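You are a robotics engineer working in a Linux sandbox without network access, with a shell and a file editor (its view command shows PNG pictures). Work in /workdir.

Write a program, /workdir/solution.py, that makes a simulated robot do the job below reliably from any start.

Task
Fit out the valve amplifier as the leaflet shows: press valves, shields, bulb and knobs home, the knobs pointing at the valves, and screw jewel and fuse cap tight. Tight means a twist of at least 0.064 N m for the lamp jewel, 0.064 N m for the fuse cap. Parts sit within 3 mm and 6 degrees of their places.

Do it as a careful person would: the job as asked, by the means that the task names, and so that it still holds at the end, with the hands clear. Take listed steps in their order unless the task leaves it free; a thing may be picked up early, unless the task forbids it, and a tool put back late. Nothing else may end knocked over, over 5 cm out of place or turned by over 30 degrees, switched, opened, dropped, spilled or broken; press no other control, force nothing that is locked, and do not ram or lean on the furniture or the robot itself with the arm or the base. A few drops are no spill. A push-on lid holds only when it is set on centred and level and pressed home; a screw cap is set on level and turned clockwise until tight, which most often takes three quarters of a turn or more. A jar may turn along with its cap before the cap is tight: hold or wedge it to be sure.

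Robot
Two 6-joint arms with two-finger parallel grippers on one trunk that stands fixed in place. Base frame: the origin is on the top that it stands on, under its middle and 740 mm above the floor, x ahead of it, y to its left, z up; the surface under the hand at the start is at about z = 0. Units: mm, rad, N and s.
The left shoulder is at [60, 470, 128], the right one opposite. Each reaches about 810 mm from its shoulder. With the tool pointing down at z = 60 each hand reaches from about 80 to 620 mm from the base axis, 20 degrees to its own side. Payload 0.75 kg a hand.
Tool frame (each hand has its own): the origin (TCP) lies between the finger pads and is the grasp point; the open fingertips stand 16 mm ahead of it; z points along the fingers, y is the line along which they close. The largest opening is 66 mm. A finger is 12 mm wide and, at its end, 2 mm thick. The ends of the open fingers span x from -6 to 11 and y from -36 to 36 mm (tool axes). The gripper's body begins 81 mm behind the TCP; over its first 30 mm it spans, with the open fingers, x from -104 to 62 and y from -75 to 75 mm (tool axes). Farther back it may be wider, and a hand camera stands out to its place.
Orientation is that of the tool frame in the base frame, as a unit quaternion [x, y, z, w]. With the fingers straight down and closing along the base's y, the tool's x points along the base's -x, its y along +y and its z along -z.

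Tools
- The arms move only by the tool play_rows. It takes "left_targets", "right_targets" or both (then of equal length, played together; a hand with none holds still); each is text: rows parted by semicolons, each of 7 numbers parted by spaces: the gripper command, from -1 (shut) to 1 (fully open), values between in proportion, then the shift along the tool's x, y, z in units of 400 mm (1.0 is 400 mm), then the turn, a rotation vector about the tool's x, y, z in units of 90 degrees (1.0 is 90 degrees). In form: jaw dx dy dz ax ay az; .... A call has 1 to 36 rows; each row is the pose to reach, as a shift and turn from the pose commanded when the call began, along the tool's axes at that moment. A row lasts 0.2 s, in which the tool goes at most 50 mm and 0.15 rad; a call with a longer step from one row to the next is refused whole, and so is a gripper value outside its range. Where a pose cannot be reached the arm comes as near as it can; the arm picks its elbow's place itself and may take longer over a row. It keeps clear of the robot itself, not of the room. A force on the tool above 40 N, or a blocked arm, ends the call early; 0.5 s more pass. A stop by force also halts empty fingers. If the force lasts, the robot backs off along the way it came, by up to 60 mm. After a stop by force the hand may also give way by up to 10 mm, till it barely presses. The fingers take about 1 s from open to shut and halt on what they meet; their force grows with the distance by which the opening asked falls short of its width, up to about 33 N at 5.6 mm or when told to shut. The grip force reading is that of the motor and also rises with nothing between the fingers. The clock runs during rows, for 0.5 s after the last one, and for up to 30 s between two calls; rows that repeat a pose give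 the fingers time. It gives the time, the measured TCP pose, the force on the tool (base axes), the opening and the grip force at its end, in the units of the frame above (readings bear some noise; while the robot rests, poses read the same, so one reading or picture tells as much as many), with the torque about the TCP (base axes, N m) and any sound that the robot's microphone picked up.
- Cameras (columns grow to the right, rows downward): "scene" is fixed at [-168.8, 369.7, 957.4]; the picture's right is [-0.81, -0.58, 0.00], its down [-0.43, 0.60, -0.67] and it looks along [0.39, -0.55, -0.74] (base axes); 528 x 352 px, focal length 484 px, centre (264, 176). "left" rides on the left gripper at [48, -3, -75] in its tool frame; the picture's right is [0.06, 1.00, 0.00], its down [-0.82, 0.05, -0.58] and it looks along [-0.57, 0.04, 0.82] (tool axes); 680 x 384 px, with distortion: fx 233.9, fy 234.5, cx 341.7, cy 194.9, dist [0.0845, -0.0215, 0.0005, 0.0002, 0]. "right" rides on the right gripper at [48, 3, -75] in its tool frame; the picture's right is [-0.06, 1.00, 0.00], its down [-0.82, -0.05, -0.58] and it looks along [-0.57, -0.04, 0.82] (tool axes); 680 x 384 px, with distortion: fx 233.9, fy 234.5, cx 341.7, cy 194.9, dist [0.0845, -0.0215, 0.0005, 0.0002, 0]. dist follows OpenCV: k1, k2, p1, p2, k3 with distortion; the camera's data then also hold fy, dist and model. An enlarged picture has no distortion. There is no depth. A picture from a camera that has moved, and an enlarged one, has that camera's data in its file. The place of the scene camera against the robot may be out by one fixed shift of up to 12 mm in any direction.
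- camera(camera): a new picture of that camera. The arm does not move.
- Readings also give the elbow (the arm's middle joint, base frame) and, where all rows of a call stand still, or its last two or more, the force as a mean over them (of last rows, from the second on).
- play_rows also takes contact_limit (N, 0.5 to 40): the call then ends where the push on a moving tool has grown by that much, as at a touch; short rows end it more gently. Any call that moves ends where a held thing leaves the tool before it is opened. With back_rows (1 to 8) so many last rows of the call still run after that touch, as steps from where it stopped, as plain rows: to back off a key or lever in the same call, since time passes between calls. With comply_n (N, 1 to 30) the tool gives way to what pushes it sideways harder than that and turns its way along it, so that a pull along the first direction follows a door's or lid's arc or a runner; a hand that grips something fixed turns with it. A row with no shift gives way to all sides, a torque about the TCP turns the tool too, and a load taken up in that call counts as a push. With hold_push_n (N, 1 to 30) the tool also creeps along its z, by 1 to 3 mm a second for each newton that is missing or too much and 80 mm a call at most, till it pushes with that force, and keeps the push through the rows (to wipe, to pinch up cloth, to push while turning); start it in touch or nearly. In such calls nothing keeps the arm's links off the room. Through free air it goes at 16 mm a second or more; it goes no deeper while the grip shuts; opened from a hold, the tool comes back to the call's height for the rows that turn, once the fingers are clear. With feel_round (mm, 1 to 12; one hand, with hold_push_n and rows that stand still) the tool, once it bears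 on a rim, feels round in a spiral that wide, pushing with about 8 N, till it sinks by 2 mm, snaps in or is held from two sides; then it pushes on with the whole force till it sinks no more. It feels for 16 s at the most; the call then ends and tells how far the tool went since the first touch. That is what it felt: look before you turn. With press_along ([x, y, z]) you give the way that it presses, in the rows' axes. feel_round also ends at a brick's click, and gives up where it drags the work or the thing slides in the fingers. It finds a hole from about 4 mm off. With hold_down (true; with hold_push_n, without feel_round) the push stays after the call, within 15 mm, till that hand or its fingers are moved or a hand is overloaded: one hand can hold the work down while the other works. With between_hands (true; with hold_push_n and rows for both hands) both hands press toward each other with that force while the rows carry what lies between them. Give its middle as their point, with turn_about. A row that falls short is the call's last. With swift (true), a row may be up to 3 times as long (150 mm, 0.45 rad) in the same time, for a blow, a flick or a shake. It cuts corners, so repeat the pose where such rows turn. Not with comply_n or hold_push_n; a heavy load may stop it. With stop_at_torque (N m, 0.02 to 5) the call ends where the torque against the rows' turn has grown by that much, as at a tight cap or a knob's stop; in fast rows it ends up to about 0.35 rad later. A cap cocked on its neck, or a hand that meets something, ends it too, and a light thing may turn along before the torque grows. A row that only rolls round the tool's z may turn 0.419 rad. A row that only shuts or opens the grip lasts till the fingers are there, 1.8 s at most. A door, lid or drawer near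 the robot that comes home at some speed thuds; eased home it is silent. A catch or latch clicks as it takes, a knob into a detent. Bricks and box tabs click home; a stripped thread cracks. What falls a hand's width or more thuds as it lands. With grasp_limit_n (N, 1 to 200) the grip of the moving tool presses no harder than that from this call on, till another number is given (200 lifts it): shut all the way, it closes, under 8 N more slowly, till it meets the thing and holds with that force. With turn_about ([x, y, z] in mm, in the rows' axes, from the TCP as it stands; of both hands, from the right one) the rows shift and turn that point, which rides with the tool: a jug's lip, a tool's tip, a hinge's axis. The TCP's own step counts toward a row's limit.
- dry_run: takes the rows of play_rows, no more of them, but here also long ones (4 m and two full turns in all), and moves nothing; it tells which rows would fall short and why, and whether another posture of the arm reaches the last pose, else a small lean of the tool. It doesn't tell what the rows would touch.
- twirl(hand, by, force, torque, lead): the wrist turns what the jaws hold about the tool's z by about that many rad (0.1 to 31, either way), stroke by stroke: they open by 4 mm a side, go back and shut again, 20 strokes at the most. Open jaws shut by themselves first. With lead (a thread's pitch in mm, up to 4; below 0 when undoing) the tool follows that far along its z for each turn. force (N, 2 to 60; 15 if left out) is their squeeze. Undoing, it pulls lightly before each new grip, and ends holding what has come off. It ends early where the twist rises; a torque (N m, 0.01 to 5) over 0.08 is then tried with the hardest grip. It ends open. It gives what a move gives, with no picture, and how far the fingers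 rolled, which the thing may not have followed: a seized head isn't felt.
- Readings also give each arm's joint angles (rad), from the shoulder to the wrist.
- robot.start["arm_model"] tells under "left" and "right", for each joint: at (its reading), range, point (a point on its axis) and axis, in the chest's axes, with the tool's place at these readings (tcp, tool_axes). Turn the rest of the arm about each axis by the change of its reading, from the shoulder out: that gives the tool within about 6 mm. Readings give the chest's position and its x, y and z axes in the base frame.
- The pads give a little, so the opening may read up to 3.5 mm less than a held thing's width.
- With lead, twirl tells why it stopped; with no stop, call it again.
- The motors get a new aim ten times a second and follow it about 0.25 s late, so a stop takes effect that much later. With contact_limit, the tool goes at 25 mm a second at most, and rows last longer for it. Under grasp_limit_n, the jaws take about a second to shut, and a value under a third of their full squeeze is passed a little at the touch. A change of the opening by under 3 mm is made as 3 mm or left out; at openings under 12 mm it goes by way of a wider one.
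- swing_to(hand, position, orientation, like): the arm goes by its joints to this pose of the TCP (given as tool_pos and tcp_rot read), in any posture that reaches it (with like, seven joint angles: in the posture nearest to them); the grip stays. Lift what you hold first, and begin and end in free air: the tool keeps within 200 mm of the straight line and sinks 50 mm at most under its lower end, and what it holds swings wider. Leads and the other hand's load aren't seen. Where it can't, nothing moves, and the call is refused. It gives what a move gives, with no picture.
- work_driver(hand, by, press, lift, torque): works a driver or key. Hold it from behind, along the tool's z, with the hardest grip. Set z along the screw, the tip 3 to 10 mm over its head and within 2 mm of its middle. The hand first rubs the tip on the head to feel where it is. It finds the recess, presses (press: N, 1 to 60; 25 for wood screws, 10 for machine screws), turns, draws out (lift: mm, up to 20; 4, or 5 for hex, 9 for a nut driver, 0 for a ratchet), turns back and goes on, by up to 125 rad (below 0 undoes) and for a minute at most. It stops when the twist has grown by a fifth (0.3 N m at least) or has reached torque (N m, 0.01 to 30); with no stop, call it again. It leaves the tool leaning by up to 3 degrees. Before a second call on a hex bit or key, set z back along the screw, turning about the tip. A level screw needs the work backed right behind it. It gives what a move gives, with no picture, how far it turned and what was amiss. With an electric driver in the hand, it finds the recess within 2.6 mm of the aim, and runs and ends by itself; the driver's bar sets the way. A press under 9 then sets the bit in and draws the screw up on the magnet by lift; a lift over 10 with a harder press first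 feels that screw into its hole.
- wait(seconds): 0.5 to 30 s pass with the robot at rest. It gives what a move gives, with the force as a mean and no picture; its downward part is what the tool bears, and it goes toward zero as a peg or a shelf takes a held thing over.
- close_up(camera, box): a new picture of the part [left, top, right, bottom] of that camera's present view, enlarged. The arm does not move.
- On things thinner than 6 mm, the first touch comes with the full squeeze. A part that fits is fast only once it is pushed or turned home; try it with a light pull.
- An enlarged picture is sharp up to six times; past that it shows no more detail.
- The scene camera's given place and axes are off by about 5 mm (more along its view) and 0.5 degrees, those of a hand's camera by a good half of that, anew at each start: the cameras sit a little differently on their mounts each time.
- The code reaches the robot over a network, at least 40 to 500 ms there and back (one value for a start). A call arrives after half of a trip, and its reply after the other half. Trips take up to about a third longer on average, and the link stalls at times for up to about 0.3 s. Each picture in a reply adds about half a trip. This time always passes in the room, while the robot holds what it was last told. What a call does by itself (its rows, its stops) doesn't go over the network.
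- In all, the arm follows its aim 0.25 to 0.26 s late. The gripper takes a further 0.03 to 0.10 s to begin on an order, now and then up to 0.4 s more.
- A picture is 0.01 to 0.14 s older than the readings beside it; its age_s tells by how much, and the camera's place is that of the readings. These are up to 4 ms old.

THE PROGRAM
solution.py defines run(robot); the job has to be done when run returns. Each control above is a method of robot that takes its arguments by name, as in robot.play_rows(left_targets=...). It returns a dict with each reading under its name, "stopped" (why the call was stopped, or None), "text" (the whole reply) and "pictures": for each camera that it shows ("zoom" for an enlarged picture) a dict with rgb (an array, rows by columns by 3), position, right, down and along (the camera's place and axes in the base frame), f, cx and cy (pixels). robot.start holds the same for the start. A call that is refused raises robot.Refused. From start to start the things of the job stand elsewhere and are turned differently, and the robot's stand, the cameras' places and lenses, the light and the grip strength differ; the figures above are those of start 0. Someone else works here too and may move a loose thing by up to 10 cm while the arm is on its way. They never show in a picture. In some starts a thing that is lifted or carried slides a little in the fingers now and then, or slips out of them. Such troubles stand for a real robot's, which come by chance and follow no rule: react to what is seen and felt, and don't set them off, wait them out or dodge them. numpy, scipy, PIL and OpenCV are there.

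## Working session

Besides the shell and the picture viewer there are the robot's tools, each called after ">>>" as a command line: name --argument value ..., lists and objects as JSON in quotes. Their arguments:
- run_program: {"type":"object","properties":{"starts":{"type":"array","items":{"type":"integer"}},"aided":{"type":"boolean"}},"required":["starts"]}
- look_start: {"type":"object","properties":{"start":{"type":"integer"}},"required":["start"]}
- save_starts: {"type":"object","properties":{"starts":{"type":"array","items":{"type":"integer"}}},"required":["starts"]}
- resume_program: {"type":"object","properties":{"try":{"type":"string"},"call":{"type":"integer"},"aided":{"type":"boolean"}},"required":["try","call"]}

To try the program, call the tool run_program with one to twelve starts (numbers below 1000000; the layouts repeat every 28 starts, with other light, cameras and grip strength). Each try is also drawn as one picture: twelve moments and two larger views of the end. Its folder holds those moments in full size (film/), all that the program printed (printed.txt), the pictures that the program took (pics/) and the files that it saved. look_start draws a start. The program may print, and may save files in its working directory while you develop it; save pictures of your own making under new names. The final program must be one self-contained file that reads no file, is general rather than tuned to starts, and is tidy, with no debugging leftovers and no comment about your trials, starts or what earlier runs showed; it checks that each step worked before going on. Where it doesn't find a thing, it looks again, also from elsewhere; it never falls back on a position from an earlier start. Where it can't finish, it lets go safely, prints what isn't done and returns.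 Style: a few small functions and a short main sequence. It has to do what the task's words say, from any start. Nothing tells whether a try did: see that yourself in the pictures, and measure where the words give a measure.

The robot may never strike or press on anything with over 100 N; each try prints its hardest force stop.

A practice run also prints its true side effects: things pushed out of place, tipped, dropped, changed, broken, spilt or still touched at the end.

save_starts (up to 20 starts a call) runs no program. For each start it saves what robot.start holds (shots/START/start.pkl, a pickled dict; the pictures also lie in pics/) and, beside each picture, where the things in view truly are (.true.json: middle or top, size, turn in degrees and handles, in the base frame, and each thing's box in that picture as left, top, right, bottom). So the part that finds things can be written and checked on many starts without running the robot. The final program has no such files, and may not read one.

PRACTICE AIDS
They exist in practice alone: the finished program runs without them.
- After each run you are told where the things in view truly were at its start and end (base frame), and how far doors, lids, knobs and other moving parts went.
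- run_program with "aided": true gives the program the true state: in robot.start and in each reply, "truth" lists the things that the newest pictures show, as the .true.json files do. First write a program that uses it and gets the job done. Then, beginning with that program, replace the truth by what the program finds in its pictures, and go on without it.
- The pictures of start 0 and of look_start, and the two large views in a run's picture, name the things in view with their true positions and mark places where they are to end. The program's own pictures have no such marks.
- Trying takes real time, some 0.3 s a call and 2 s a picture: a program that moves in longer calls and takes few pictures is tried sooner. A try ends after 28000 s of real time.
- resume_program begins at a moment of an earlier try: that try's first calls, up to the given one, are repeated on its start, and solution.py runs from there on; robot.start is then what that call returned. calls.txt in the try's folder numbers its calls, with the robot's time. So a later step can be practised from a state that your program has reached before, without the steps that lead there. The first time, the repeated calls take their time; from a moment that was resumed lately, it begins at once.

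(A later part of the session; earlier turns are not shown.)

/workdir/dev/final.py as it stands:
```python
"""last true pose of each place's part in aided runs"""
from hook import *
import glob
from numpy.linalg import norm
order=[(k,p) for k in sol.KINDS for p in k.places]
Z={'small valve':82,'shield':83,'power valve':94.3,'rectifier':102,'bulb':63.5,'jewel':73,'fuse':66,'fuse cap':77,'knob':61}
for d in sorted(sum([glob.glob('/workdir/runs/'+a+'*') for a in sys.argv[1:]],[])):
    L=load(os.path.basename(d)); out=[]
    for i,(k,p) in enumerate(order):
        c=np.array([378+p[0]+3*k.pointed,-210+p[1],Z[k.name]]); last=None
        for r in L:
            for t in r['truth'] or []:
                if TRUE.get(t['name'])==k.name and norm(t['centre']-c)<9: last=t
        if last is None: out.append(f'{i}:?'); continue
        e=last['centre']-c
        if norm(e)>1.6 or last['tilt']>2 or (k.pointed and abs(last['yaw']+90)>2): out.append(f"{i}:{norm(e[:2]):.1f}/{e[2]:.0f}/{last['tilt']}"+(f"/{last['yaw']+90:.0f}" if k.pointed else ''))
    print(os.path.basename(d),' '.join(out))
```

```bash
cd /workdir && cat src/g_take.py src/h_fit.py; cat dev/tracing.py dev/hook.py dev/build.py
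```

```text
# ---------------------------------------------------------------- finding and taking a part

def body(kind, pose):
    return apply(pose, np.r_[lathe((0, kind.radius / 2)), np.concatenate([points for points, _ in kind.solids])])


def look_for(arm, bench, lookout, kinds):
    """Adds the missing parts of these kinds that show from a lookout to the bench."""
    kinds = sorted(filter(bench.missing, kinds), key=lambda kind: -kind.radius)
    if not kinds:
        return
    arm.travel(lookout)
    picture = arm.look_past_fingers((170, 0, 510, 192))
    for kind in kinds:
        for part in bench.loose + bench.fitted:
            picture.hide(apply(inv(picture.camera), body(*part)))
        found = sightings(picture, kind, kind.foot)[:bench.missing(kind)]
        bench.loose += [(kind, pose) for likeness, pose in found if likeness > 0.36]


def survey(arm, bench, first=0):
    """Finds the loose parts from their lookouts, and from beside these where some do not show."""
    bench.loose = []
    asides = [(0, 0, 0, 0, 0), (-50, 0, 0, 20, 0), (40, 0, 0, -20, 0), (0, 60, 0, 0, 0), (0, -60, 0, 0, 0)]
    for aside in asides[first:] + asides[:first]:
        for lookout in (OVER_BOARD, OVER_KNOBS, OVER_TRAY):
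            look_for(arm, bench, np.add(lookout, aside), [kind for kind in KINDS if kind.lookout == lookout])


def overlook(arm, position):
    """A stance from which the camera has a good view of a place on the table."""
    way = position - arm.shoulder()
    pitch = np.clip((norm(way[:2]) - 400) / 7, 0, 30)
    return np.r_[position[:2] - 2.5 * pitch * way[:2] / norm(way[:2]), CLEAR, heading(way), pitch]


def locate(arm, kind, pose, within):
    """Looks closely at a loose part and returns its pose."""
    picture = arm.look_at(kind, pose, within + 7)
    rough = search(picture, kind, pose, grid((within, 1), (within, 1), (0, 1)), range(-20, 21, 10), 0.7)[1]
    score, pose = best_match(picture, kind, (pose, rough), (2, 2, 0.1))
    if score < 0.65:
        raise Trouble("it is not where it was seen")
    return pose


def holds(arm, kind):
    return arm.jaw == -1 and arm.opening > kind.width - 3


def check_grip(arm, kind):
    if not holds(arm, kind) or arm.opening > kind.width + (14 if kind.pointed else 3):
        raise Trouble("it is not rightly between the fingers")


@dataclass
class Held:
    """A part in the hand."""
    kind: Kind
    pose: np.ndarray    # in the tool frame
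    yaw: float          # of the hand when it fits the part
    source: np.ndarray  # the part's pose before it was taken
    grasp: np.ndarray   # the stance that took it


def take(arm, bench, kind, place):
    """Picks up the part of this kind that is easiest to get at."""
    stock = [part for part in bench.loose if part[0] is kind]
    if not stock:
        raise Trouble("it was not found")
    part = max(stock, key=lambda part: sum(way[0] for way in plan(arm, bench, *part, place)))
    arm.travel(overlook(arm, part[1][:3, 3]))
    pose = locate(arm, kind, part[1], 10)
    (_, room, grasp), (_, room_there, put) = plan(arm, bench, kind, pose, place)
    if min(room, room_there) < -1:
        raise Trouble("there is no room for the hand")
    bench.tried.append(grasp)
    arm.grip(kind.gape)
    arm.travel(grasp)
    over = kind.height - kind.grasp + 10
    arm.lower(grasp, over + 12, over)
    pose = locate(arm, kind, pose, 3)
    grasp = np.r_[pose[:2, 3], grasp[2:]]
    arm.lower(grasp, over - 5, over / 3, 0)
    if norm((arm.stance() - grasp)[:3]) > 6:
        raise Trouble("the hand does not get down to it")
    arm.grip(0)
    check_grip(arm, kind)
    foot = apply(inv(arm.tool(arm.joints)), pose[:3, 3]) * (1, 0, 1)
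    flipped = kind.pointed and abs(wrap(heading(pose[:3, 0]) - grasp[3])) > 90
    in_hand = pose_of((0, np.radians(arm.stance()[4] - 180), 0), foot) @ upright((0, 0, 0), 180 * flipped)
    bench.loose = [other for other in bench.loose if other is not part]
    arm.move(raised(grasp, 10), step=4)
    arm.move(raised(grasp, 35), step=10)
    return Held(kind, in_hand, put[3], pose, grasp)


# ---------------------------------------------------------------- fitting a part

def seat_at(arm, held, position, yaw):
    """Works at the held part's foot, and returns the stance that has it upright at a position."""
    arm.work_at(held.pose[:3, 3])
    turn = 0 if held.kind.pointed else yaw
    return arm.unwound(stance_of(upright(position, turn) @ inv(held.pose), arm.tip))


def look_in_hand(arm, held):
    """Finds how far a knob has slid across the fingers, or a tall part has swivelled between them."""
    kind = held.kind
    picture = arm.look_at(kind, arm.tool(arm.joints) @ held.pose, 25)
    tool = picture.camera @ inv(arm.mount)
    if kind.pointed:
        guess = search(picture, kind, tool @ held.pose, grid((8, 1), (0, 1), (0, 1)), [0], 0.7)[1]
        pose = refine(picture, kind, guess, (1.5, 0.7, 0.3))[1]
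    else:
        guesses = [tool @ held.pose @ kind.swivel(lean) for lean in np.radians(range(-15, 16, 3))]
        pose = best_match(picture, kind, guesses, (0.7, 0.7, 1.2), 0.1)[1]
    held.pose = inv(tool) @ pose


def line_up(arm, held, place, missed):
    """Brings the held part over its place. Returns the stance that has it home."""
    kind = held.kind
    check_grip(arm, kind)
    seat = seat_at(arm, held, (*place, kind.home), held.yaw)
    arm.travel(seat)
    check_grip(arm, kind)
    arm.lower(seat, kind.depth + 35, kind.depth + 20)
    check_grip(arm, kind)
    if kind.pointed or kind.tall and missed:
        look_in_hand(arm, held)
    return seat_at(arm, held, (*place, kind.home), held.yaw)


def lead_in(arm, kind, seat, missed):
    """Lowers the part gently. Returns the force that the arm reads in free air, or None if the part meets a rim."""
    arm.lower(seat, kind.depth + 13, kind.depth + 8, kind.depth + 3)
    free = arm.force
    if missed and kind.fixing == "snap" and not kind.tall:
        arm.feel()
        return free if norm(arm.goal[:3] - seat[:3]) < 6 else None
    while arm.stance()[2] - seat[2] > max(0.6 * kind.depth, kind.depth - 8) and not arm.snapped():
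        if arm.force - free > kind.drag + 5 or arm.stopped or arm.goal[2] < seat[2] - 10:
            return None
        arm.move(raised(arm.goal, -1.5))
    return free


def press(arm, level, free, most):
    """Goes on down to this level, pushing harder as it resists, until there is a snap or most newtons."""
    for _ in range(30):
        load, height = arm.force - free, arm.stance()[2]
        if arm.snapped() or load > most - 2 or height < level - 7:
            return
        if load > 3 and most > 10:
            arm.move(raised(arm.goal, min(height - 2 - arm.goal[2], 0)), step=2, push=min(load + 3, most))
        else:
            arm.move(raised(arm.goal, -10 if arm.goal[2] > level + 22 else -3 if most > 10 else -1.5), step=3)
        if arm.stopped:
            return


def set_in(arm, held, place):
    """Brings the part into its place, trying round about where it meets a rim. Returns the stance of that place."""
    kind = held.kind
    asides = [(0, 0), (0, 0), (1.5, 0), (-1.5, 0), (0, 1.5), (0, -1.5), (3, 0), (-3, 0)]
    for misses, (forward, left) in enumerate(asides):
        seat = line_up(arm, held, place, misses > 0)
        seat[:3] += apply(upright((0, 0, 0), seat[3]), (forward, left, 0))
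        free = lead_in(arm, kind, seat, misses > 0)
        if free is not None:
            press(arm, seat[2], free, kind.force)
            off = arm.stance() - seat
            slid = off[2] < -5 and norm(off[:2]) < 2.5
            if arm.snapped() or slid or kind.fixing != "snap" and off[2] < 4:
                return seat
        arm.move(raised(arm.goal, seat[2] + kind.depth + 10 - arm.goal[2]), step=5)
    raise Trouble("it does not go into its place")


def let_go(arm, kind):
    """Eases off, opens the fingers and lifts them clear of the part."""
    if arm.push:
        arm.move(arm.goal)
    if arm.jaw == -1:
        arm.grip(max(kind.width, arm.opening) + 9)
    arm.work_at(PADS)
    arm.move(raised(arm.goal, kind.height - kind.grasp + 20), step=8)


def press_top(arm, kind, seat):
    """Presses the part that stands in its place home with the fingertips."""
    top = np.r_[seat[:2], kind.home + kind.height, seat[3], min(seat[4], 10)]
    arm.travel(top)
    arm.grip(kind.hole)
    arm.work_at(FINGERTIPS)
    arm.lower(top, 30, 20, 14, 9)
    press(arm, top[2], arm.force, 32)
    arm.move(raised(top, 20), step=5)
    arm.work_at(PADS)


def screw(arm, bench, kind, seat):
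    """Turns the part clockwise, stroke by stroke, until two strokes running are stopped by its twist."""
    first, last = sweep(arm, bench, kind, seat[:2], seat[4])
    tip, top, stops = arm.tip, arm.stance()[2], 0
    for stroke in range(22):
        start = np.r_[seat[:2], top - min(0.3 * stroke, 2.5), first, seat[4]]
        arm.move(np.r_[start[:3], last, start[4]], push=2, stop_at_torque=0.13)
        stops = stops + 1 if arm.stopped else 0
        if stops == 2:
            return
        if stops:
            let_go(arm, kind)
            arm.work_at(tip)
            arm.travel(start)
            arm.lower(start, 35, 20, 10, 0)
        else:
            arm.grip(kind.width + 7)
            arm.move(start)
        arm.grip(0)
        check_grip(arm, kind)
    raise Trouble("it does not come tight")


def put_down(arm, held, position):
    """Stands the held part at a position."""
    seat = seat_at(arm, held, position, held.grasp[3])
    seat[3] = held.grasp[3]
    arm.travel(seat)
    arm.lower(seat, 40, 28, 20)
    press(arm, seat[2], arm.force, 7)
    let_go(arm, held.kind)


def install(arm, bench, held, place):
    """Puts the held part in its place and makes it fast."""
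    kind, arm.sounds = held.kind, []
    if kind.pointed and arm.opening > kind.width + 2.5:
        raise Trouble("it is askew in the fingers")
    seat = set_in(arm, held, place)
    if kind.fixing == "screw":
        screw(arm, bench, kind, seat)
    let_go(arm, kind)
    if kind.fixing == "snap" and not arm.snapped():
        press_top(arm, kind, seat)
        if not arm.snapped():
            raise Trouble("it does not snap home")


def free_hand(arm, bench, kind, held):
    """Leaves the hand empty and high, whatever it was doing."""
    arm.adrift = True
    if held and holds(arm, kind):
        put_down(arm, held, free_spot(arm, bench, kind, *held.grasp[3:]) if kind.pointed else held.source[:3, 3])
    else:
        let_go(arm, kind)
    arm.travel(arm.goal)


def fit_part(arm, bench, kind, place):
    """Fits one part. After a mishap it looks over the bench again and starts anew."""
    for attempt in range(5):
        held = None
        try:
            held = take(arm, bench, kind, place)
            install(arm, bench, held, place)
            bench.fitted.append((kind, upright((*place, kind.home))))
            return
        except (Trouble, arm.robot.Refused) as trouble:
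            print(f"{kind.name}: {trouble}")
            free_hand(arm, bench, kind, held)
            if attempt == 4:
                raise
            survey(arm, bench, attempt)


def run(robot):
    arm, bench = Arm(robot), Bench()
    try:
        calibrate(arm)
        survey(arm, bench)
        for kind in KINDS:
            for place in kind.places:
                fit_part(arm, bench, kind, place)
        arm.travel((-120, 0, 170, 0, 20))
    except (Trouble, robot.Refused) as trouble:
        left = ", ".join(f"{bench.wanted(kind)} x {kind.name}" for kind in KINDS if bench.wanted(kind))
        print(f"Stopped because {trouble}. Not fitted: {left}.")
"""dev only: traces the steps into trace.txt"""
from hook import *
import hook
from numpy.linalg import inv,norm
OUT=open('trace.txt','w',buffering=1); W=sol.upright((378,-210,51.5))
def say(*a): print(*a,file=OUT)
hook.print=say; print=__builtins__["print"]
sol.print=lambda *a:(say('TROUBLE',*a),print(S.get('i'),*a,end='; '))
def wrapf(owner,name,after=None,before=None):
    f=getattr(owner,name)
    def g(*a,**k):
        if before: before(*a,**k)
        r=f(*a,**k)
        if after: after(r,*a,**k)
        return r
    setattr(owner,name,g)
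def tag(t):
    def f(*a,**k): S['tag']=t
    return f
def refined(r,picture,kind,pose,*a,**k):
    if S['tag']=='lookout': return
    picture.rec['marks'].append((kind.name,r[1],'%.2f'%r[0]))
    say(f"  pic{len(LOG)-1} {S['tag']} like {r[0]:.2f} crisp {picture.crispness(kind,r[1]):.2f} at",r[1][:3,3].round(1),'head %.0f tilt %.1f'%(sol.heading(r[1][:3,0]),np.degrees(np.arccos(min(1,r[1][2,2])))))
wrapf(sol,'refine',refined)
for n,t in (('survey','lookout'),('take','take'),('line_up','hover'),('lead_in','lead'),('press','press'),('screw','screw'),('let_go','letgo'),('press_top','top'),('put_down','down'),('inspect','inspect')):
    if hasattr(sol,n): wrapf(sol,n,before=tag(t))
wrapf(sol,'survey',lambda r,arm,bench,*a:say('  survey',[(k.name[:2],*p[:2,3].round().astype(int).tolist()) for k,p in bench.loose]))
wrapf(sol,'lead_in',lambda r,*a:say('  led in' if r is not None else '  MISS'))
wrapf(sol,'press_top',before=lambda *a:say('  TOP'))
wrapf(sol,'sweep',lambda r,*a:say('  sweep',np.round(r)))
wrapf(sol,'take',lambda r,arm,*a:say('  took, opening',arm.opening,'held',r.pose[:3,3].round(1),'grasp',r.grasp.round(),'yaw',round(r.yaw),'head %.0f'%sol.heading(r.source[:3,0])))
def lined(r,arm,held,place,missed):
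    if LOG[-1]['n']!=S['n']:
        if 'truth' not in arm.robot.start or not S.get('hover',1): return say('  seat',(r-np.r_[place,held.kind.home,0,0]).round(1))
        arm.look_at(held.kind,arm.tool(arm.joints)@held.pose,25)
    rec=LOG[-1]; k=held.kind; tool=rec['camera']@inv(rec['mount']); P=tool@held.pose; c=sol.apply(P,(3.1*k.pointed,0,k.height/2)); txt=''
    t=min([t for t in rec['truth'] or [] if TRUE.get(t['name'])==k.name],key=lambda t:norm(sol.apply(inv(W),t['centre'])-c),default=None)
    if t and norm(sol.apply(inv(W),t['centre'])-c)<25: txt='TRUE %.1f,%.1f,%.1f/%d'%(*(sol.upright((0,0,0),r[3])[:3,:3].T@(sol.apply(inv(W),t['centre'])-c)),t['tilt'])
    say('  seat',(r-np.r_[place,k.home,0,0]).round(1),'tip',arm.tip.round(1),'opening',arm.opening,txt)
wrapf(sol,'line_up',lined)
def moved(r,arm,goal,*a,**k):
    if S['tag']:
        e=arm.stance()-goal
        say(f"    {S['n']} {S['tag']} z {arm.stance()[2]:.1f} yaw {arm.stance()[3]:.0f} err {e[0]:.1f} {e[1]:.1f} {e[2]:.1f} {e[3]:.1f} {e[4]:.1f} push {k.get('push',0):.0f} F",np.round(arm.robot.last['right_contact_force']).astype(int),f"T {arm.twist:.2f} o {arm.opening}")
wrapf(sol.Arm,'move',moved)
wrapf(sol.Arm,'grip',lambda r,arm,o:say('    grip',o,'err',(arm.stance()-arm.goal)[:3].round(1),'o',arm.opening) if o==0 and S['tag']=='take' else 0)
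wrapf(sol.Arm,'feel',lambda r,arm:say('    FEEL',arm.stance().round(1)))
def checkpoint(arm,bench,i):
    d={k:v for k,v in arm.__dict__.items() if k!='robot'}; S['i']=i
    b={k:[(x.name,p) for x,p in v] for k,v in bench.__dict__.items() if k!='tried'}
    pickle.dump((d,b,S['n']),open(f'ck{i}.pkl','wb')); say(f"== {i} call {S['n']} t {S['time']:.0f}")
def restore(robot,path):
    d,b,n=pickle.load(open(path,'rb')); arm=sol.Arm.__new__(sol.Arm); arm.__dict__.update(d); arm.robot=robot; S['n']=n
    bench=sol.Bench(); bench.__dict__.update({k:[(KIND[x],p) for x,p in v] for k,v in b.items()})
    if 'right_tool_pos' in robot.start: arm.read(robot.start)
    return arm,bench

_la=sol.Arm.look_at
def look_at(arm,kind,pose,margin):
    p=_la(arm,kind,pose,margin); p.rec['expected']=(kind.name,pose); return p
sol.Arm.look_at=look_at
"""dev only: logs pictures and state"""
import sys,pickle,time,os,numpy as np,cv2
sys.path.insert(0,'/workdir/dev')
import sol
np.set_printoptions(precision=2,suppress=True,linewidth=170)
LOG=[]; S=dict(n=0,tag='',truth={},time=0)
class Proxy:
    def __init__(s,r): s.r=r; s.start=r.start; s.Refused=r.Refused; s.last=r.start
    def __getattr__(s,name):
        def f(**k):
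            r=getattr(s.r,name)(**k); S['n']+=1
            if name in('camera','close_up'): S['shot']=list(r['pictures'].values())[0]; S['truthnow']=r.get('truth')
            else:
                s.last=r; S['time']=r['time_s']
                for l in r['text'].split('\n'):
                    if 'heard:' in l or not l.startswith(('left','right_','right joints','time_s','chest','stopped','the right tool went')): print('   ',S['n'],l[:150])
                if r.get('stopped') and 'it sank' not in r['stopped']: print('    STOP',S['n'],r['stopped'][:170])
            return r
        return f
_look=sol.Arm.look
def look(a,box=None):
    p=_look(a,box); sh=dict(S['shot']); sh['jpg']=cv2.imencode('.png',sh.pop('rgb'))[1]
    p.rec=dict(shot=sh,joints=p.joints,opening=p.opening,camera=p.camera,mount=a.mount,chassis=a.chassis,tag=S['tag'],truth=S['truthnow'],n=S['n'],box=box,marks=[],goal=a.goal.copy())
    LOG.append(p.rec); return p
sol.Arm.look=look
def save(): pickle.dump(LOG,open('log.pkl','wb'))
def load(run): return pickle.load(open(f'/workdir/runs/{run}/log.pkl','rb'))
def rgb(r): return cv2.imdecode(r['shot']['jpg'],1)
def pic(r,hide=True,s=sol):
    p=s.Picture(dict(r['shot'],rgb=rgb(r)),r['joints'],r['opening']); p.camera=r['camera']; p.rec=r
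    if hide:
        for side in (1,-1): p.hide(s.apply(np.linalg.inv(r['mount']),(s.FINGER+(0,r['opening']/2,0))*(1,side,1)))
    return p
def draw(p,items,k=1,gain=1.3,mask=True):
    im=np.clip(rgb(p.rec)[...,::-1]*gain,0,255).astype(np.uint8)
    if mask: im[np.isnan(p.colours[...,0])]+=np.array([40,0,40],np.uint8)
    im=cv2.resize(im,None,fx=k,fy=k,interpolation=cv2.INTER_CUBIC)
    for kind,pose,txt in items:
        P=np.linalg.inv(p.camera)@pose; uv=(p.trace(p.outline(kind,P,40),P)[0]+.5)*k-.5
        for u,v in uv:
            if abs(u)<1e4 and abs(v)<1e4: cv2.circle(im,(int(u*8+.5),int(v*8+.5)),6,(0,255,0),-1,cv2.LINE_AA,3)
        if txt: cv2.putText(im,txt,(int(np.clip(uv[:,0].max(),0,im.shape[1]-110)),int(np.clip(uv[:,1].mean(),12,im.shape[0]-3))),0,.45,(0,255,255),1)
    return im
def mont(ims,cols):
    h=max(i.shape[0] for i in ims); w=max(i.shape[1] for i in ims); M=np.zeros(((len(ims)+cols-1)//cols*h,cols*w,3),np.uint8)
    for i,im in enumerate(ims): M[i//cols*h:i//cols*h+im.shape[0],i%cols*w:i%cols*w+im.shape[1]]=im
    return M
KIND={k.name:k for k in sol.KINDS}
TRUE={'small valve':'small valve','valve shield':'shield','power valve':'power valve','rectifier valve':'rectifier','pilot bulb':'bulb','lamp jewel':'jewel','glass fuse':'fuse','fuse cap':'fuse cap','pointer knob':'knob'}
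import glob
def build():
    s=''.join(open(f).read() for f in sorted(glob.glob('/workdir/src/[a-z]_*.py'))).rstrip()+'\n'
    open('/workdir/dev/sol.py','w').write(s); return s
if __name__=='__main__': print(build().count('\n'),'lines')
```

>>> run_program --starts '[32,36,39,41,31,33,40,57,60,63,66,72]' --aided true

```text
start 32: the program ran to its end; ended at 1202 s after 794 calls; force stops 0; side effects: none; picture: runs/032_start32/film.png
truly, at the start (base frame, mm): glass fuse middle [354.0, -449.0, 24.0], turned -94.0 degrees; small valve middle [165.0, -3.0, 43.0], turned -93.0 degrees; valve shield middle [240.0, -495.0, 40.0], turned -94.0 degrees; small valve middle [250.0, -7.0, 43.0], turned -93.0 degrees; valve shield middle [320.0, -501.0, 40.0], turned -94.0 degrees; small valve middle [335.0, -12.0, 43.0], turned -93.0 degrees; valve shield middle [400.0, -507.0, 40.0], turned -94.0 degrees; power valve middle [168.0, 51.0, 49.0], turned -93.0 degrees; power valve middle [253.0, 46.0, 49.0], turned -93.0 degrees; rectifier valve middle [338.0, 42.0, 57.0], turned -93.0 degrees; pilot bulb middle [234.0, -441.0, 21.0], turned -94.0 degrees; lamp jewel middle [294.0, -445.0, 20.0], turned -94.0 degrees; fuse cap middle [414.0, -454.0, 17.0], turned -94.0 degrees; pointer knob middle [163.0, -102.0, 8.0], turned -45.0 degrees; pointer knob middle [174.0, -181.0, 8.0], turned -147.0 degrees; pointer knob middle [230.0, -204.0, 8.0], turned -64.0 degrees
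truly, at the end (base frame, mm): valve shield middle [378.0, -84.0, 83.0], turned -37.0 degrees; valve shield middle [378.0, -130.0, 83.0], turned -37.0 degrees; small valve middle [378.0, -176.0, 82.0], turned -123.0 degrees; valve shield middle [378.0, -176.0, 83.0], turned -37.0 degrees; power valve middle [378.0, -281.0, 95.0], turned -113.0 degrees; power valve middle [378.0, -228.0, 94.0], turned -123.0 degrees; rectifier valve middle [378.0, -335.0, 102.0], turned -113.0 degrees; lamp jewel middle [322.0, -301.0, 73.0], turned -73.0 degrees; fuse cap middle [322.0, -343.0, 77.0], turned -62.0 degrees; pointer knob middle [325.0, -126.0, 61.0], turned -90.0 degrees; pointer knob middle [325.0, -258.0, 61.0], turned -90.0 degrees; pointer knob middle [325.0, -214.0, 61.0], turned -90.0 degrees; pointer knob middle [325.0, -82.0, 61.0], turned -90.0 degrees; pointer knob middle [325.0, -170.0, 61.0], turned -90.0 degrees; valve block middle [252.0, 20.0, 10.0], turned -93.0 degrees; brace rest middle [198.0, 448.0, 4.0], turned -90.0 degrees
15 knob: it is not where it was seen;

start 36: the program ran to its end; ended at 1191 s after 795 calls; force stops 0; side effects: none; picture: runs/032_start36/film.png
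truly, at the start (base frame, mm): glass fuse middle [353.0, -463.0, 24.0], turned -95.0 degrees; small valve middle [282.0, 10.0, 43.0], turned -92.0 degrees; valve shield middle [238.0, -507.0, 40.0], turned -95.0 degrees; small valve middle [366.0, 6.0, 43.0], turned -92.0 degrees; valve shield middle [318.0, -514.0, 40.0], turned -95.0 degrees; small valve middle [451.0, 3.0, 43.0], turned -92.0 degrees; valve shield middle [398.0, -522.0, 40.0], turned -95.0 degrees; power valve middle [284.0, 64.0, 49.0], turned -92.0 degrees; power valve middle [369.0, 60.0, 49.0], turned -92.0 degrees; rectifier valve middle [454.0, 57.0, 57.0], turned -92.0 degrees; lamp jewel middle [293.0, -458.0, 20.0], turned -95.0 degrees; fuse cap middle [413.0, -469.0, 17.0], turned -95.0 degrees; pointer knob middle [163.0, -180.0, 8.0], turned -61.0 degrees; pointer knob middle [244.0, -158.0, 8.0], turned -108.0 degrees; pointer knob middle [279.0, -247.0, 8.0], turned -82.0 degrees; pointer knob middle [192.0, -264.0, 8.0], turned -28.0 degrees
truly, at the end (base frame, mm): valve shield middle [378.0, -176.0, 83.0], turned -37.0 degrees; valve shield middle [378.0, -84.0, 83.0], turned -38.0 degrees; valve shield middle [378.0, -130.0, 83.0], turned -37.0 degrees; power valve middle [377.0, -229.0, 95.0], turned -122.0 degrees; power valve middle [377.0, -281.0, 95.0], turned -113.0 degrees; rectifier valve middle [378.0, -335.0, 102.0], turned -113.0 degrees; lamp jewel middle [322.0, -301.0, 73.0], turned -64.0 degrees; fuse cap middle [322.0, -343.0, 77.0], turned -61.0 degrees; pointer knob middle [325.0, -126.0, 61.0], turned -90.0 degrees; pointer knob middle [325.0, -214.0, 61.0], turned -90.0 degrees; pointer knob middle [325.0, -258.0, 61.0], turned -90.0 degrees; pointer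 knob middle [325.0, -82.0, 61.0], turned -90.0 degrees; pointer knob middle [325.0, -170.0, 61.0], turned -90.0 degrees; ukulele leaflet middle [617.0, 440.0, 133.0], turned -90.0 degrees; ukulele back middle [378.0, 708.0, 13.0], turned 180.0 degrees; valve block middle [368.0, 35.0, 10.0], turned -93.0 degrees
16 knob: it is not where it was seen;

start 39: the program ran to its end; ended at 1276 s after 807 calls; force stops 0; side effects: none; picture: runs/032_start39/film.png
truly, at the start (base frame, mm): glass fuse middle [388.0, -401.0, 24.0], turned -82.0 degrees; small valve middle [180.0, 20.0, 43.0], turned -89.0 degrees; valve shield middle [286.0, -469.0, 40.0], turned -82.0 degrees; small valve middle [265.0, 21.0, 43.0], turned -89.0 degrees; valve shield middle [365.0, -458.0, 40.0], turned -82.0 degrees; small valve middle [350.0, 22.0, 43.0], turned -89.0 degrees; valve shield middle [445.0, -447.0, 40.0], turned -82.0 degrees; power valve middle [180.0, 74.0, 49.0], turned -89.0 degrees; power valve middle [265.0, 75.0, 49.0], turned -89.0 degrees; rectifier valve middle [350.0, 76.0, 57.0], turned -89.0 degrees; pilot bulb middle [269.0, -417.0, 21.0], turned -82.0 degrees; lamp jewel middle [328.0, -409.0, 20.0], turned -82.0 degrees; fuse cap middle [447.0, -392.0, 17.0], turned -82.0 degrees; pointer knob middle [147.0, -220.0, 8.0], turned -91.0 degrees; pointer knob middle [193.0, -111.0, 8.0], turned -153.0 degrees; pointer knob middle [225.0, -201.0, 8.0], turned -81.0 degrees
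truly, at the end (base frame, mm): valve shield middle [378.0, -84.0, 83.0], turned -39.0 degrees; valve shield middle [378.0, -130.0, 83.0], turned -37.0 degrees; small valve middle [378.0, -176.0, 82.0], turned -101.0 degrees; valve shield middle [378.0, -176.0, 83.0], turned -75.0 degrees; power valve middle [379.0, -227.0, 95.0], turned 172.0 degrees; power valve middle [378.0, -280.0, 94.0], turned -109.0 degrees; rectifier valve middle [376.0, -335.0, 103.0], turned -121.0 degrees; lamp jewel middle [322.0, -301.0, 73.0], turned -61.0 degrees; fuse cap middle [322.0, -343.0, 77.0], turned -129.0 degrees; pointer knob middle [325.0, -170.0, 61.0], turned -90.0 degrees; pointer knob middle [325.0, -258.0, 61.0], turned -90.0 degrees; pointer knob middle [325.0, -126.0, 61.0], turned -90.0 degrees; pointer knob middle [325.0, -82.0, 61.0], turned -90.0 degrees; pointer knob middle [325.0, -214.0, 61.0], turned -90.0 degrees; spares board middle [362.0, -432.0, 10.0], turned -82.0 degrees; brace rest middle [198.0, 447.0, 4.0], turned -90.0 degrees
14 knob: it is not where it was seen;

start 41: the program ran to its end; ended at 1392 s after 801 calls; force stops 0; side effects: none; picture: runs/032_start41/film.png
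truly, at the start (base frame, mm): glass fuse middle [329.0, -455.0, 24.0], turned -88.0 degrees; small valve middle [261.0, 19.0, 43.0], turned -100.0 degrees; valve shield middle [221.0, -512.0, 40.0], turned -88.0 degrees; small valve middle [345.0, 4.0, 43.0], turned -100.0 degrees; valve shield middle [301.0, -510.0, 40.0], turned -88.0 degrees; small valve middle [429.0, -11.0, 43.0], turned -100.0 degrees; valve shield middle [381.0, -507.0, 40.0], turned -88.0 degrees; power valve middle [271.0, 72.0, 49.0], turned -100.0 degrees; power valve middle [355.0, 57.0, 49.0], turned -100.0 degrees; rectifier valve middle [438.0, 42.0, 57.0], turned -100.0 degrees; lamp jewel middle [269.0, -457.0, 20.0], turned -88.0 degrees; fuse cap middle [389.0, -453.0, 17.0], turned -88.0 degrees; pointer knob middle [279.0, -206.0, 8.0], turned -33.0 degrees; pointer knob middle [239.0, -134.0, 8.0], turned -143.0 degrees; pointer knob middle [220.0, -208.0, 8.0], turned -52.0 degrees; pointer knob middle [186.0, -264.0, 8.0], turned -1.0 degrees
truly, at the end (base frame, mm): valve shield middle [378.0, -176.0, 83.0], turned -16.0 degrees; small valve middle [378.0, -130.0, 82.0], turned -110.0 degrees; valve shield middle [378.0, -84.0, 83.0], turned -42.0 degrees; valve shield middle [378.0, -130.0, 83.0], turned -31.0 degrees; power valve middle [379.0, -228.0, 94.0], turned -131.0 degrees; power valve middle [378.0, -280.0, 94.0], turned -120.0 degrees; rectifier valve middle [379.0, -334.0, 102.0], turned -120.0 degrees; lamp jewel middle [322.0, -301.0, 73.0], turned -55.0 degrees; fuse cap middle [322.0, -343.0, 77.0], turned -66.0 degrees; pointer knob middle [325.0, -258.0, 61.0], turned -89.0 degrees; pointer knob middle [325.0, -214.0, 61.0], turned -90.0 degrees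; pointer knob middle [325.0, -82.0, 61.0], turned -90.0 degrees; pointer knob middle [325.0, -126.0, 61.0], turned -90.0 degrees; pointer knob middle [325.0, -170.0, 61.0], turned -90.0 degrees; ukulele leaflet middle [617.0, 440.0, 133.0], turned -90.0 degrees; valve block middle [350.0, 33.0, 10.0], turned -100.0 degrees

start 31: the program ran to its end; ended at 1320 s after 782 calls; force stops 0; side effects: none; picture: runs/032_start31/film.png
truly, at the start (base frame, mm): glass fuse middle [355.0, -412.0, 24.0], turned -72.0 degrees; small valve middle [265.0, 6.0, 43.0], turned -85.0 degrees; valve shield middle [266.0, -497.0, 40.0], turned -72.0 degrees; small valve middle [349.0, 14.0, 43.0], turned -85.0 degrees; valve shield middle [343.0, -472.0, 40.0], turned -72.0 degrees; small valve middle [434.0, 22.0, 43.0], turned -85.0 degrees; valve shield middle [419.0, -448.0, 40.0], turned -72.0 degrees; power valve middle [260.0, 60.0, 49.0], turned -85.0 degrees; power valve middle [344.0, 68.0, 49.0], turned -85.0 degrees; rectifier valve middle [429.0, 75.0, 57.0], turned -85.0 degrees; pilot bulb middle [241.0, -448.0, 21.0], turned -72.0 degrees; lamp jewel middle [298.0, -430.0, 20.0], turned -72.0 degrees; fuse cap middle [412.0, -394.0, 17.0], turned -72.0 degrees; pointer knob middle [280.0, -183.0, 8.0], turned -57.0 degrees; pointer knob middle [214.0, -159.0, 8.0], turned -103.0 degrees; pointer knob middle [193.0, -200.0, 8.0], turned -87.0 degrees
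truly, at the end (base frame, mm): valve shield middle [378.0, -130.0, 83.0], turned -10.0 degrees; small valve middle [378.0, -130.0, 82.0], turned -115.0 degrees; valve shield middle [378.0, -84.0, 83.0], turned -22.0 degrees; small valve middle [378.0, -175.0, 82.0], turned -93.0 degrees; valve shield middle [378.0, -176.0, 83.0], turned -33.0 degrees; power valve middle [378.0, -228.0, 94.0], turned -114.0 degrees; power valve middle [378.0, -280.0, 94.0], turned -105.0 degrees; rectifier valve middle [379.0, -334.0, 102.0], turned -115.0 degrees; lamp jewel middle [322.0, -301.0, 73.0], turned -48.0 degrees; fuse cap middle [322.0, -343.0, 77.0], turned -98.0 degrees; pointer knob middle [325.0, -214.0, 61.0], turned -90.0 degrees; pointer knob middle [325.0, -126.0, 61.0], turned -89.0 degrees; pointer knob middle [325.0, -82.0, 61.0], turned -90.0 degrees; pointer knob middle [325.0, -258.0, 61.0], turned -91.0 degrees; pointer knob middle [325.0, -170.0, 61.0], turned -90.0 degrees; spares board middle [334.0, -447.0, 10.0], turned -72.0 degrees

start 33: the program ran to its end; ended at 1219 s after 810 calls; force stops 0; side effects: none; picture: runs/032_start33/film.png
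truly, at the start (base frame, mm): glass fuse middle [363.0, -469.0, 24.0], turned -120.0 degrees; small valve middle [231.0, -12.0, 43.0], turned -81.0 degrees; valve shield middle [240.0, -462.0, 40.0], turned -120.0 degrees; small valve middle [315.0, 1.0, 43.0], turned -81.0 degrees; valve shield middle [310.0, -501.0, 40.0], turned -120.0 degrees; small valve middle [398.0, 15.0, 43.0], turned -81.0 degrees; valve shield middle [379.0, -541.0, 40.0], turned -120.0 degrees; power valve middle [222.0, 41.0, 49.0], turned -81.0 degrees; power valve middle [306.0, 55.0, 49.0], turned -81.0 degrees; rectifier valve middle [390.0, 68.0, 57.0], turned -81.0 degrees; pilot bulb middle [258.0, -410.0, 21.0], turned -120.0 degrees; lamp jewel middle [311.0, -440.0, 20.0], turned -120.0 degrees; fuse cap middle [415.0, -499.0, 17.0], turned -120.0 degrees; pointer knob middle [236.0, -90.0, 8.0], turned -60.0 degrees; pointer knob middle [174.0, -254.0, 8.0], turned -155.0 degrees; pointer knob middle [258.0, -147.0, 8.0], turned -53.0 degrees
truly, at the end (base frame, mm): valve shield middle [378.0, -84.0, 83.0], turned -73.0 degrees; valve shield middle [378.0, -130.0, 83.0], turned -60.0 degrees; small valve middle [378.0, -176.0, 82.0], turned -103.0 degrees; valve shield middle [378.0, -176.0, 83.0], turned -60.0 degrees; power valve middle [378.0, -228.0, 94.0], turned -111.0 degrees; power valve middle [378.0, -280.0, 94.0], turned -101.0 degrees; rectifier valve middle [379.0, -333.0, 102.0], turned -111.0 degrees; lamp jewel middle [322.0, -301.0, 73.0], turned -95.0 degrees; fuse cap middle [322.0, -343.0, 77.0], turned -87.0 degrees; pointer knob middle [325.0, -126.0, 61.0], turned -90.0 degrees; pointer knob middle [325.0, -258.0, 61.0], turned -90.0 degrees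; pointer knob middle [325.0, -170.0, 61.0], turned -90.0 degrees; pointer knob middle [325.0, -82.0, 61.0], turned -90.0 degrees; pointer knob middle [325.0, -214.0, 61.0], turned -90.0 degrees; valve block middle [310.0, 29.0, 10.0], turned -81.0 degrees; brace rest middle [198.0, 448.0, 4.0], turned -90.0 degrees
8 rectifier: the hand does not get down to it;

start 40: the program ran to its end; ended at 1148 s after 796 calls; force stops 0; side effects: none; picture: runs/032_start40/film.png
truly, at the start (base frame, mm): glass fuse middle [374.0, -435.0, 24.0], turned -96.0 degrees; small valve middle [210.0, 18.0, 43.0], turned -89.0 degrees; valve shield middle [259.0, -477.0, 40.0], turned -96.0 degrees; small valve middle [295.0, 20.0, 43.0], turned -89.0 degrees; valve shield middle [338.0, -485.0, 40.0], turned -96.0 degrees; small valve middle [380.0, 22.0, 43.0], turned -89.0 degrees; valve shield middle [418.0, -494.0, 40.0], turned -96.0 degrees; power valve middle [208.0, 72.0, 49.0], turned -89.0 degrees; power valve middle [293.0, 74.0, 49.0], turned -89.0 degrees; rectifier valve middle [378.0, 76.0, 57.0], turned -89.0 degrees; lamp jewel middle [314.0, -428.0, 20.0], turned -96.0 degrees; fuse cap middle [433.0, -441.0, 17.0], turned -96.0 degrees; pointer knob middle [160.0, -194.0, 8.0], turned -96.0 degrees; pointer knob middle [287.0, -166.0, 8.0], turned -141.0 degrees; pointer knob middle [206.0, -127.0, 8.0], turned -109.0 degrees; pointer knob middle [266.0, -248.0, 8.0], turned -1.0 degrees
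truly, at the end (base frame, mm): small valve middle [378.0, -84.0, 82.0], turned -119.0 degrees; valve shield middle [378.0, -84.0, 83.0], turned -42.0 degrees; small valve middle [378.0, -130.0, 82.0], turned -109.0 degrees; valve shield middle [378.0, -130.0, 83.0], turned -43.0 degrees; valve shield middle [378.0, -176.0, 83.0], turned -41.0 degrees; power valve middle [379.0, -228.0, 94.0], turned -118.0 degrees; power valve middle [378.0, -280.0, 94.0], turned -118.0 degrees; rectifier valve middle [378.0, -334.0, 102.0], turned -118.0 degrees; lamp jewel middle [322.0, -301.0, 73.0], turned -74.0 degrees; fuse cap middle [322.0, -343.0, 77.0], turned -65.0 degrees; pointer knob middle [325.0, -126.0, 61.0], turned -90.0 degrees; pointer knob middle [325.0, -258.0, 61.0], turned -90.0 degrees; pointer knob middle [325.0, -170.0, 61.0], turned -90.0 degrees; pointer knob middle [325.0, -214.0, 61.0], turned -90.0 degrees; pointer knob middle [325.0, -82.0, 61.0], turned -90.0 degrees; ukulele leaflet middle [617.0, 440.0, 133.0], turned -90.0 degrees

start 57: the program ran to its end; ended at 1356 s after 789 calls; force stops 0; side effects: none; picture: runs/032_start57/film.png
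truly, at the start (base frame, mm): glass fuse middle [356.0, -399.0, 24.0], turned -81.0 degrees; small valve middle [293.0, -27.0, 43.0], turned -87.0 degrees; valve shield middle [256.0, -469.0, 40.0], turned -81.0 degrees; small valve middle [378.0, -22.0, 43.0], turned -87.0 degrees; valve shield middle [335.0, -457.0, 40.0], turned -81.0 degrees; small valve middle [463.0, -17.0, 43.0], turned -87.0 degrees; valve shield middle [414.0, -444.0, 40.0], turned -81.0 degrees; power valve middle [290.0, 27.0, 49.0], turned -87.0 degrees; power valve middle [374.0, 32.0, 49.0], turned -87.0 degrees; rectifier valve middle [459.0, 37.0, 57.0], turned -87.0 degrees; pilot bulb middle [237.0, -417.0, 21.0], turned -81.0 degrees; lamp jewel middle [297.0, -408.0, 20.0], turned -81.0 degrees; fuse cap middle [415.0, -389.0, 17.0], turned -81.0 degrees; pointer knob middle [175.0, -103.0, 8.0], turned -64.0 degrees; pointer knob middle [165.0, -207.0, 8.0], turned -124.0 degrees; pointer knob middle [271.0, -174.0, 8.0], turned -105.0 degrees
truly, at the end (base frame, mm): valve shield middle [378.0, -84.0, 83.0], turned -38.0 degrees; valve shield middle [378.0, -130.0, 83.0], turned -39.0 degrees; small valve middle [378.0, -176.0, 82.0], turned 114.0 degrees; valve shield middle [378.0, -176.0, 83.0], turned -39.0 degrees; power valve middle [378.0, -228.0, 94.0], turned -117.0 degrees; power valve middle [378.0, -280.0, 94.0], turned -96.0 degrees; rectifier valve middle [378.0, -335.0, 102.0], turned -106.0 degrees; lamp jewel middle [322.0, -301.0, 73.0], turned -106.0 degrees; fuse cap middle [322.0, -343.0, 77.0], turned -110.0 degrees; pointer knob middle [325.0, -126.0, 61.0], turned -90.0 degrees; pointer knob middle [325.0, -170.0, 61.0], turned -90.0 degrees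; pointer knob middle [325.0, -258.0, 61.0], turned -90.0 degrees; pointer knob middle [325.0, -82.0, 61.0], turned -90.0 degrees; pointer knob middle [325.0, -214.0, 61.0], turned -90.0 degrees; spares board middle [331.0, -430.0, 10.0], turned -81.0 degrees; valve block middle [375.0, 6.0, 10.0], turned -87.0 degrees
10 jewel: it is not where it was seen;

start 60: the program ran to its end; ended at 1314 s after 784 calls; force stops 0; side effects: none; picture: runs/032_start60/film.png
truly, at the start (base frame, mm): glass fuse middle [354.0, -449.0, 24.0], turned -94.0 degrees; small valve middle [165.0, -3.0, 43.0], turned -93.0 degrees; valve shield middle [240.0, -495.0, 40.0], turned -94.0 degrees; small valve middle [250.0, -7.0, 43.0], turned -93.0 degrees; valve shield middle [320.0, -501.0, 40.0], turned -94.0 degrees; small valve middle [335.0, -12.0, 43.0], turned -93.0 degrees; valve shield middle [400.0, -507.0, 40.0], turned -94.0 degrees; power valve middle [168.0, 51.0, 49.0], turned -93.0 degrees; power valve middle [253.0, 46.0, 49.0], turned -93.0 degrees; rectifier valve middle [338.0, 42.0, 57.0], turned -93.0 degrees; pilot bulb middle [234.0, -441.0, 21.0], turned -94.0 degrees; lamp jewel middle [294.0, -445.0, 20.0], turned -94.0 degrees; fuse cap middle [414.0, -454.0, 17.0], turned -94.0 degrees; pointer knob middle [163.0, -102.0, 8.0], turned -45.0 degrees; pointer knob middle [174.0, -181.0, 8.0], turned -147.0 degrees; pointer knob middle [230.0, -204.0, 8.0], turned -64.0 degrees
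truly, at the end (base frame, mm): valve shield middle [378.0, -84.0, 83.0], turned -38.0 degrees; valve shield middle [378.0, -130.0, 83.0], turned -41.0 degrees; small valve middle [378.0, -176.0, 82.0], turned -123.0 degrees; valve shield middle [378.0, -176.0, 83.0], turned -38.0 degrees; power valve middle [378.0, -280.0, 94.0], turned -113.0 degrees; power valve middle [378.0, -228.0, 94.0], turned -123.0 degrees; rectifier valve middle [379.0, -334.0, 102.0], turned -113.0 degrees; lamp jewel middle [322.0, -301.0, 73.0], turned -73.0 degrees; fuse cap middle [322.0, -343.0, 77.0], turned -63.0 degrees; pointer knob middle [325.0, -126.0, 61.0], turned -90.0 degrees; pointer knob middle [325.0, -258.0, 61.0], turned -90.0 degrees; pointer knob middle [325.0, -170.0, 61.0], turned -90.0 degrees; pointer knob middle [325.0, -82.0, 61.0], turned -90.0 degrees; pointer knob middle [325.0, -214.0, 61.0], turned -90.0 degrees; valve block middle [252.0, 20.0, 10.0], turned -93.0 degrees; brace rest middle [198.0, 448.0, 4.0], turned -90.0 degrees

start 63: the program ran to its end; ended at 1201 s after 769 calls; force stops 0; side effects: none; picture: runs/032_start63/film.png
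truly, at the start (base frame, mm): glass fuse middle [495.0, -413.0, 24.0], turned -79.0 degrees; small valve middle [251.0, 0.0, 43.0], turned -86.0 degrees; valve shield middle [397.0, -487.0, 40.0], turned -79.0 degrees; small valve middle [335.0, 6.0, 43.0], turned -86.0 degrees; valve shield middle [476.0, -472.0, 40.0], turned -79.0 degrees; small valve middle [420.0, 11.0, 43.0], turned -86.0 degrees; valve shield middle [555.0, -457.0, 40.0], turned -79.0 degrees; power valve middle [247.0, 54.0, 49.0], turned -86.0 degrees; power valve middle [332.0, 60.0, 49.0], turned -86.0 degrees; rectifier valve middle [417.0, 65.0, 57.0], turned -86.0 degrees; pilot bulb middle [377.0, -435.0, 21.0], turned -79.0 degrees; lamp jewel middle [436.0, -424.0, 20.0], turned -79.0 degrees; fuse cap middle [554.0, -402.0, 17.0], turned -79.0 degrees; pointer knob middle [200.0, -68.0, 8.0], turned -42.0 degrees; pointer knob middle [284.0, -163.0, 8.0], turned -131.0 degrees; pointer knob middle [211.0, -193.0, 8.0], turned -83.0 degrees
truly, at the end (base frame, mm): valve shield middle [378.0, -176.0, 83.0], turned -40.0 degrees; valve shield middle [378.0, -84.0, 83.0], turned -33.0 degrees; valve shield middle [378.0, -130.0, 83.0], turned -36.0 degrees; power valve middle [378.0, -228.0, 94.0], turned -115.0 degrees; power valve middle [378.0, -280.0, 94.0], turned -96.0 degrees; rectifier valve middle [378.0, -335.0, 102.0], turned -116.0 degrees; lamp jewel middle [322.0, -301.0, 73.0], turned -38.0 degrees; fuse cap middle [322.0, -343.0, 77.0], turned -57.0 degrees; pointer knob middle [325.0, -82.0, 61.0], turned -90.0 degrees; pointer knob middle [325.0, -258.0, 61.0], turned -89.0 degrees; pointer knob middle [325.0, -126.0, 61.0], turned -90.0 degrees; pointer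 knob middle [325.0, -214.0, 61.0], turned -90.0 degrees; pointer knob middle [325.0, -170.0, 61.0], turned -90.0 degrees; ukulele leaflet middle [617.0, 440.0, 133.0], turned -90.0 degrees; valve block middle [334.0, 34.0, 10.0], turned -86.0 degrees; ukulele back middle [378.0, 708.0, 13.0], turned -180.0 degrees

start 66: the program ran to its end; ended at 1183 s after 781 calls; force stops 0; side effects: none; picture: runs/032_start66/film.png
truly, at the start (base frame, mm): glass fuse middle [361.0, -418.0, 24.0], turned -90.0 degrees; small valve middle [252.0, 12.0, 43.0], turned -101.0 degrees; valve shield middle [251.0, -471.0, 40.0], turned -90.0 degrees; small valve middle [336.0, -4.0, 43.0], turned -101.0 degrees; valve shield middle [331.0, -471.0, 40.0], turned -90.0 degrees; small valve middle [419.0, -20.0, 43.0], turned -101.0 degrees; valve shield middle [411.0, -472.0, 40.0], turned -90.0 degrees; power valve middle [262.0, 65.0, 49.0], turned -101.0 degrees; power valve middle [346.0, 49.0, 49.0], turned -101.0 degrees; rectifier valve middle [429.0, 33.0, 57.0], turned -101.0 degrees; pilot bulb middle [241.0, -417.0, 21.0], turned -90.0 degrees; lamp jewel middle [301.0, -417.0, 20.0], turned -90.0 degrees; fuse cap middle [421.0, -418.0, 17.0], turned -90.0 degrees; pointer knob middle [209.0, -95.0, 8.0], turned -52.0 degrees; pointer knob middle [242.0, -148.0, 8.0], turned -154.0 degrees; pointer knob middle [258.0, -200.0, 8.0], turned -67.0 degrees
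truly, at the end (base frame, mm): valve shield middle [378.0, -176.0, 83.0], turned -40.0 degrees; valve shield middle [378.0, -130.0, 83.0], turned -40.0 degrees; valve shield middle [378.0, -84.0, 83.0], turned -40.0 degrees; power valve middle [378.0, -281.0, 95.0], turned -121.0 degrees; power valve middle [378.0, -228.0, 94.0], turned -121.0 degrees; rectifier valve middle [378.0, -334.0, 102.0], turned -121.0 degrees; lamp jewel middle [322.0, -301.0, 73.0], turned -66.0 degrees; fuse cap middle [322.0, -343.0, 77.0], turned -96.0 degrees; pointer knob middle [325.0, -126.0, 61.0], turned -90.0 degrees; pointer knob middle [325.0, -258.0, 61.0], turned -90.0 degrees; pointer knob middle [325.0, -214.0, 61.0], turned -90.0 degrees; pointer knob middle [325.0, -82.0, 61.0], turned -90.0 degrees; pointer knob middle [325.0, -170.0, 61.0], turned -90.0 degrees; ukulele leaflet middle [617.0, 440.0, 133.0], turned -90.0 degrees; valve block middle [340.0, 24.0, 10.0], turned -101.0 degrees; spares board middle [331.0, -444.0, 10.0], turned -90.0 degrees

start 72: the program ran to its end; ended at 1185 s after 812 calls; force stops 0; side effects: none; picture: runs/032_start72/film.png
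truly, at the start (base frame, mm): glass fuse middle [314.0, -424.0, 24.0], turned -92.0 degrees; small valve middle [151.0, -27.0, 43.0], turned -88.0 degrees; valve shield middle [203.0, -475.0, 40.0], turned -92.0 degrees; small valve middle [236.0, -25.0, 43.0], turned -88.0 degrees; valve shield middle [283.0, -478.0, 40.0], turned -92.0 degrees; small valve middle [321.0, -22.0, 43.0], turned -88.0 degrees; valve shield middle [363.0, -480.0, 40.0], turned -92.0 degrees; power valve middle [149.0, 27.0, 49.0], turned -88.0 degrees; power valve middle [234.0, 29.0, 49.0], turned -88.0 degrees; rectifier valve middle [319.0, 32.0, 57.0], turned -88.0 degrees; pilot bulb middle [194.0, -421.0, 21.0], turned -92.0 degrees; lamp jewel middle [254.0, -423.0, 20.0], turned -92.0 degrees; fuse cap middle [374.0, -426.0, 17.0], turned -92.0 degrees; pointer knob middle [234.0, -86.0, 8.0], turned -63.0 degrees; pointer knob middle [258.0, -145.0, 8.0], turned -134.0 degrees; pointer knob middle [235.0, -192.0, 8.0], turned -83.0 degrees
truly, at the end (base frame, mm): valve shield middle [378.0, -176.0, 83.0], turned -31.0 degrees; small valve middle [379.0, -129.0, 82.0], turned -109.0 degrees; valve shield middle [378.0, -84.0, 83.0], turned -40.0 degrees; valve shield middle [378.0, -130.0, 83.0], turned -40.0 degrees; power valve middle [378.0, -228.0, 94.0], turned -129.0 degrees; power valve middle [378.0, -280.0, 94.0], turned -98.0 degrees; rectifier valve middle [378.0, -334.0, 102.0], turned -108.0 degrees; lamp jewel middle [322.0, -301.0, 73.0], turned -80.0 degrees; fuse cap middle [322.0, -343.0, 77.0], turned -77.0 degrees; pointer knob middle [325.0, -126.0, 61.0], turned -90.0 degrees; pointer knob middle [325.0, -258.0, 61.0], turned -90.0 degrees;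 pointer knob middle [325.0, -170.0, 61.0], turned -90.0 degrees; pointer knob middle [325.0, -82.0, 61.0], turned -90.0 degrees; pointer knob middle [325.0, -214.0, 61.0], turned -90.0 degrees; valve block middle [235.0, 4.0, 10.0], turned -88.0 degrees; spares board middle [286.0, -451.0, 10.0], turned -92.0 degrees
```

```bash
cd /workdir && python dev/final.py 032; python dev/summ.py 032
```

```text
032_start31 
032_start32 
032_start33 
032_start36 
032_start39 8:2.2/1/2
032_start40 
032_start41 
032_start57 
032_start60 
032_start63 
032_start66 
032_start72 
032_start31 t ['1268'] 8: e1.9,0.7,0.9/1 F31 | 10: s9 T-0.16 STOP2 | 12: s10 T-0.15 STOP2 | 17: e-2.8,0.2,0.9/1
032_start32 t ['1153'] 10: s9 T-0.11 STOP2 | 12: s10 T-0.08 STOP2 | 15: [is not where it was seen]
032_start33 t ['1171'] 10: s9 T-0.12 STOP2 | 12: s10 T-0.11 STOP2
032_start36 t ['1147'] 6: e-1.9,0.0,-0.1/1 | 7: e-1.9,0.7,-0.8/1 | 10: s9 T-0.15 STOP2 | 12: s10 T0.00 STOP2 | 16: [is not where it was seen] | 17: e-2.8,0.3,0.1/0
032_start39 t ['1224'] 0: e-1.7,1.3,2.3/1 | 3: e-0.1,1.7,0.9/1 | 6: e1.0,0.9,2.4/1 F32 | 7: e-1.9,0.4,0.9/1 | 8: e-1.7,0.6,5.3/2 | 10: s9 T-0.14 STOP2 | 12: s10 T-0.14 STOP2 | 14: [is not where it was seen]
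032_start40 t ['1105'] 8: F30 | 10: s9 T-0.11 STOP2 | 12: s10 T-0.15 STOP2 | 13: miss1
032_start41 t ['1337'] 2: miss1 | 7: e2.0,-0.1,-0.5/1 | 10: s9 T-0.14 STOP2 | 12: s10 T-0.10 STOP2 | 17: e-2.0,0.1,-0.2/3
032_start57 t ['1307'] 10: s9 T-0.18 STOP2 [is not where it was seen] | 12: s8 T-0.13 STOP2 | 15: e-0.0,0.3,0.0/4
032_start60 t ['1258'] 1: e2.3,0.1,0.5/1 | 2: e1.8,-0.2,1.2/1 | 10: s9 T-0.18 STOP2 | 12: s10 T-0.11 STOP2 | 15: miss1
032_start63 t ['1154'] 10: s9 T-0.12 STOP2 | 12: s8 T-0.09 STOP2
032_start66 t ['1133'] 7: e-0.5,-0.1,-4.2/1 | 10: s9 T-0.16 STOP2 | 12: s10 T-0.13 STOP2 | 14: e-0.7,0.3,0.1/4
032_start72 t ['1112'] 10: s9 T-0.08 STOP2 | 12: s10 T-0.14 STOP2 | 14: miss1 | 15: miss1 | 16: miss1 | 17: miss1
```

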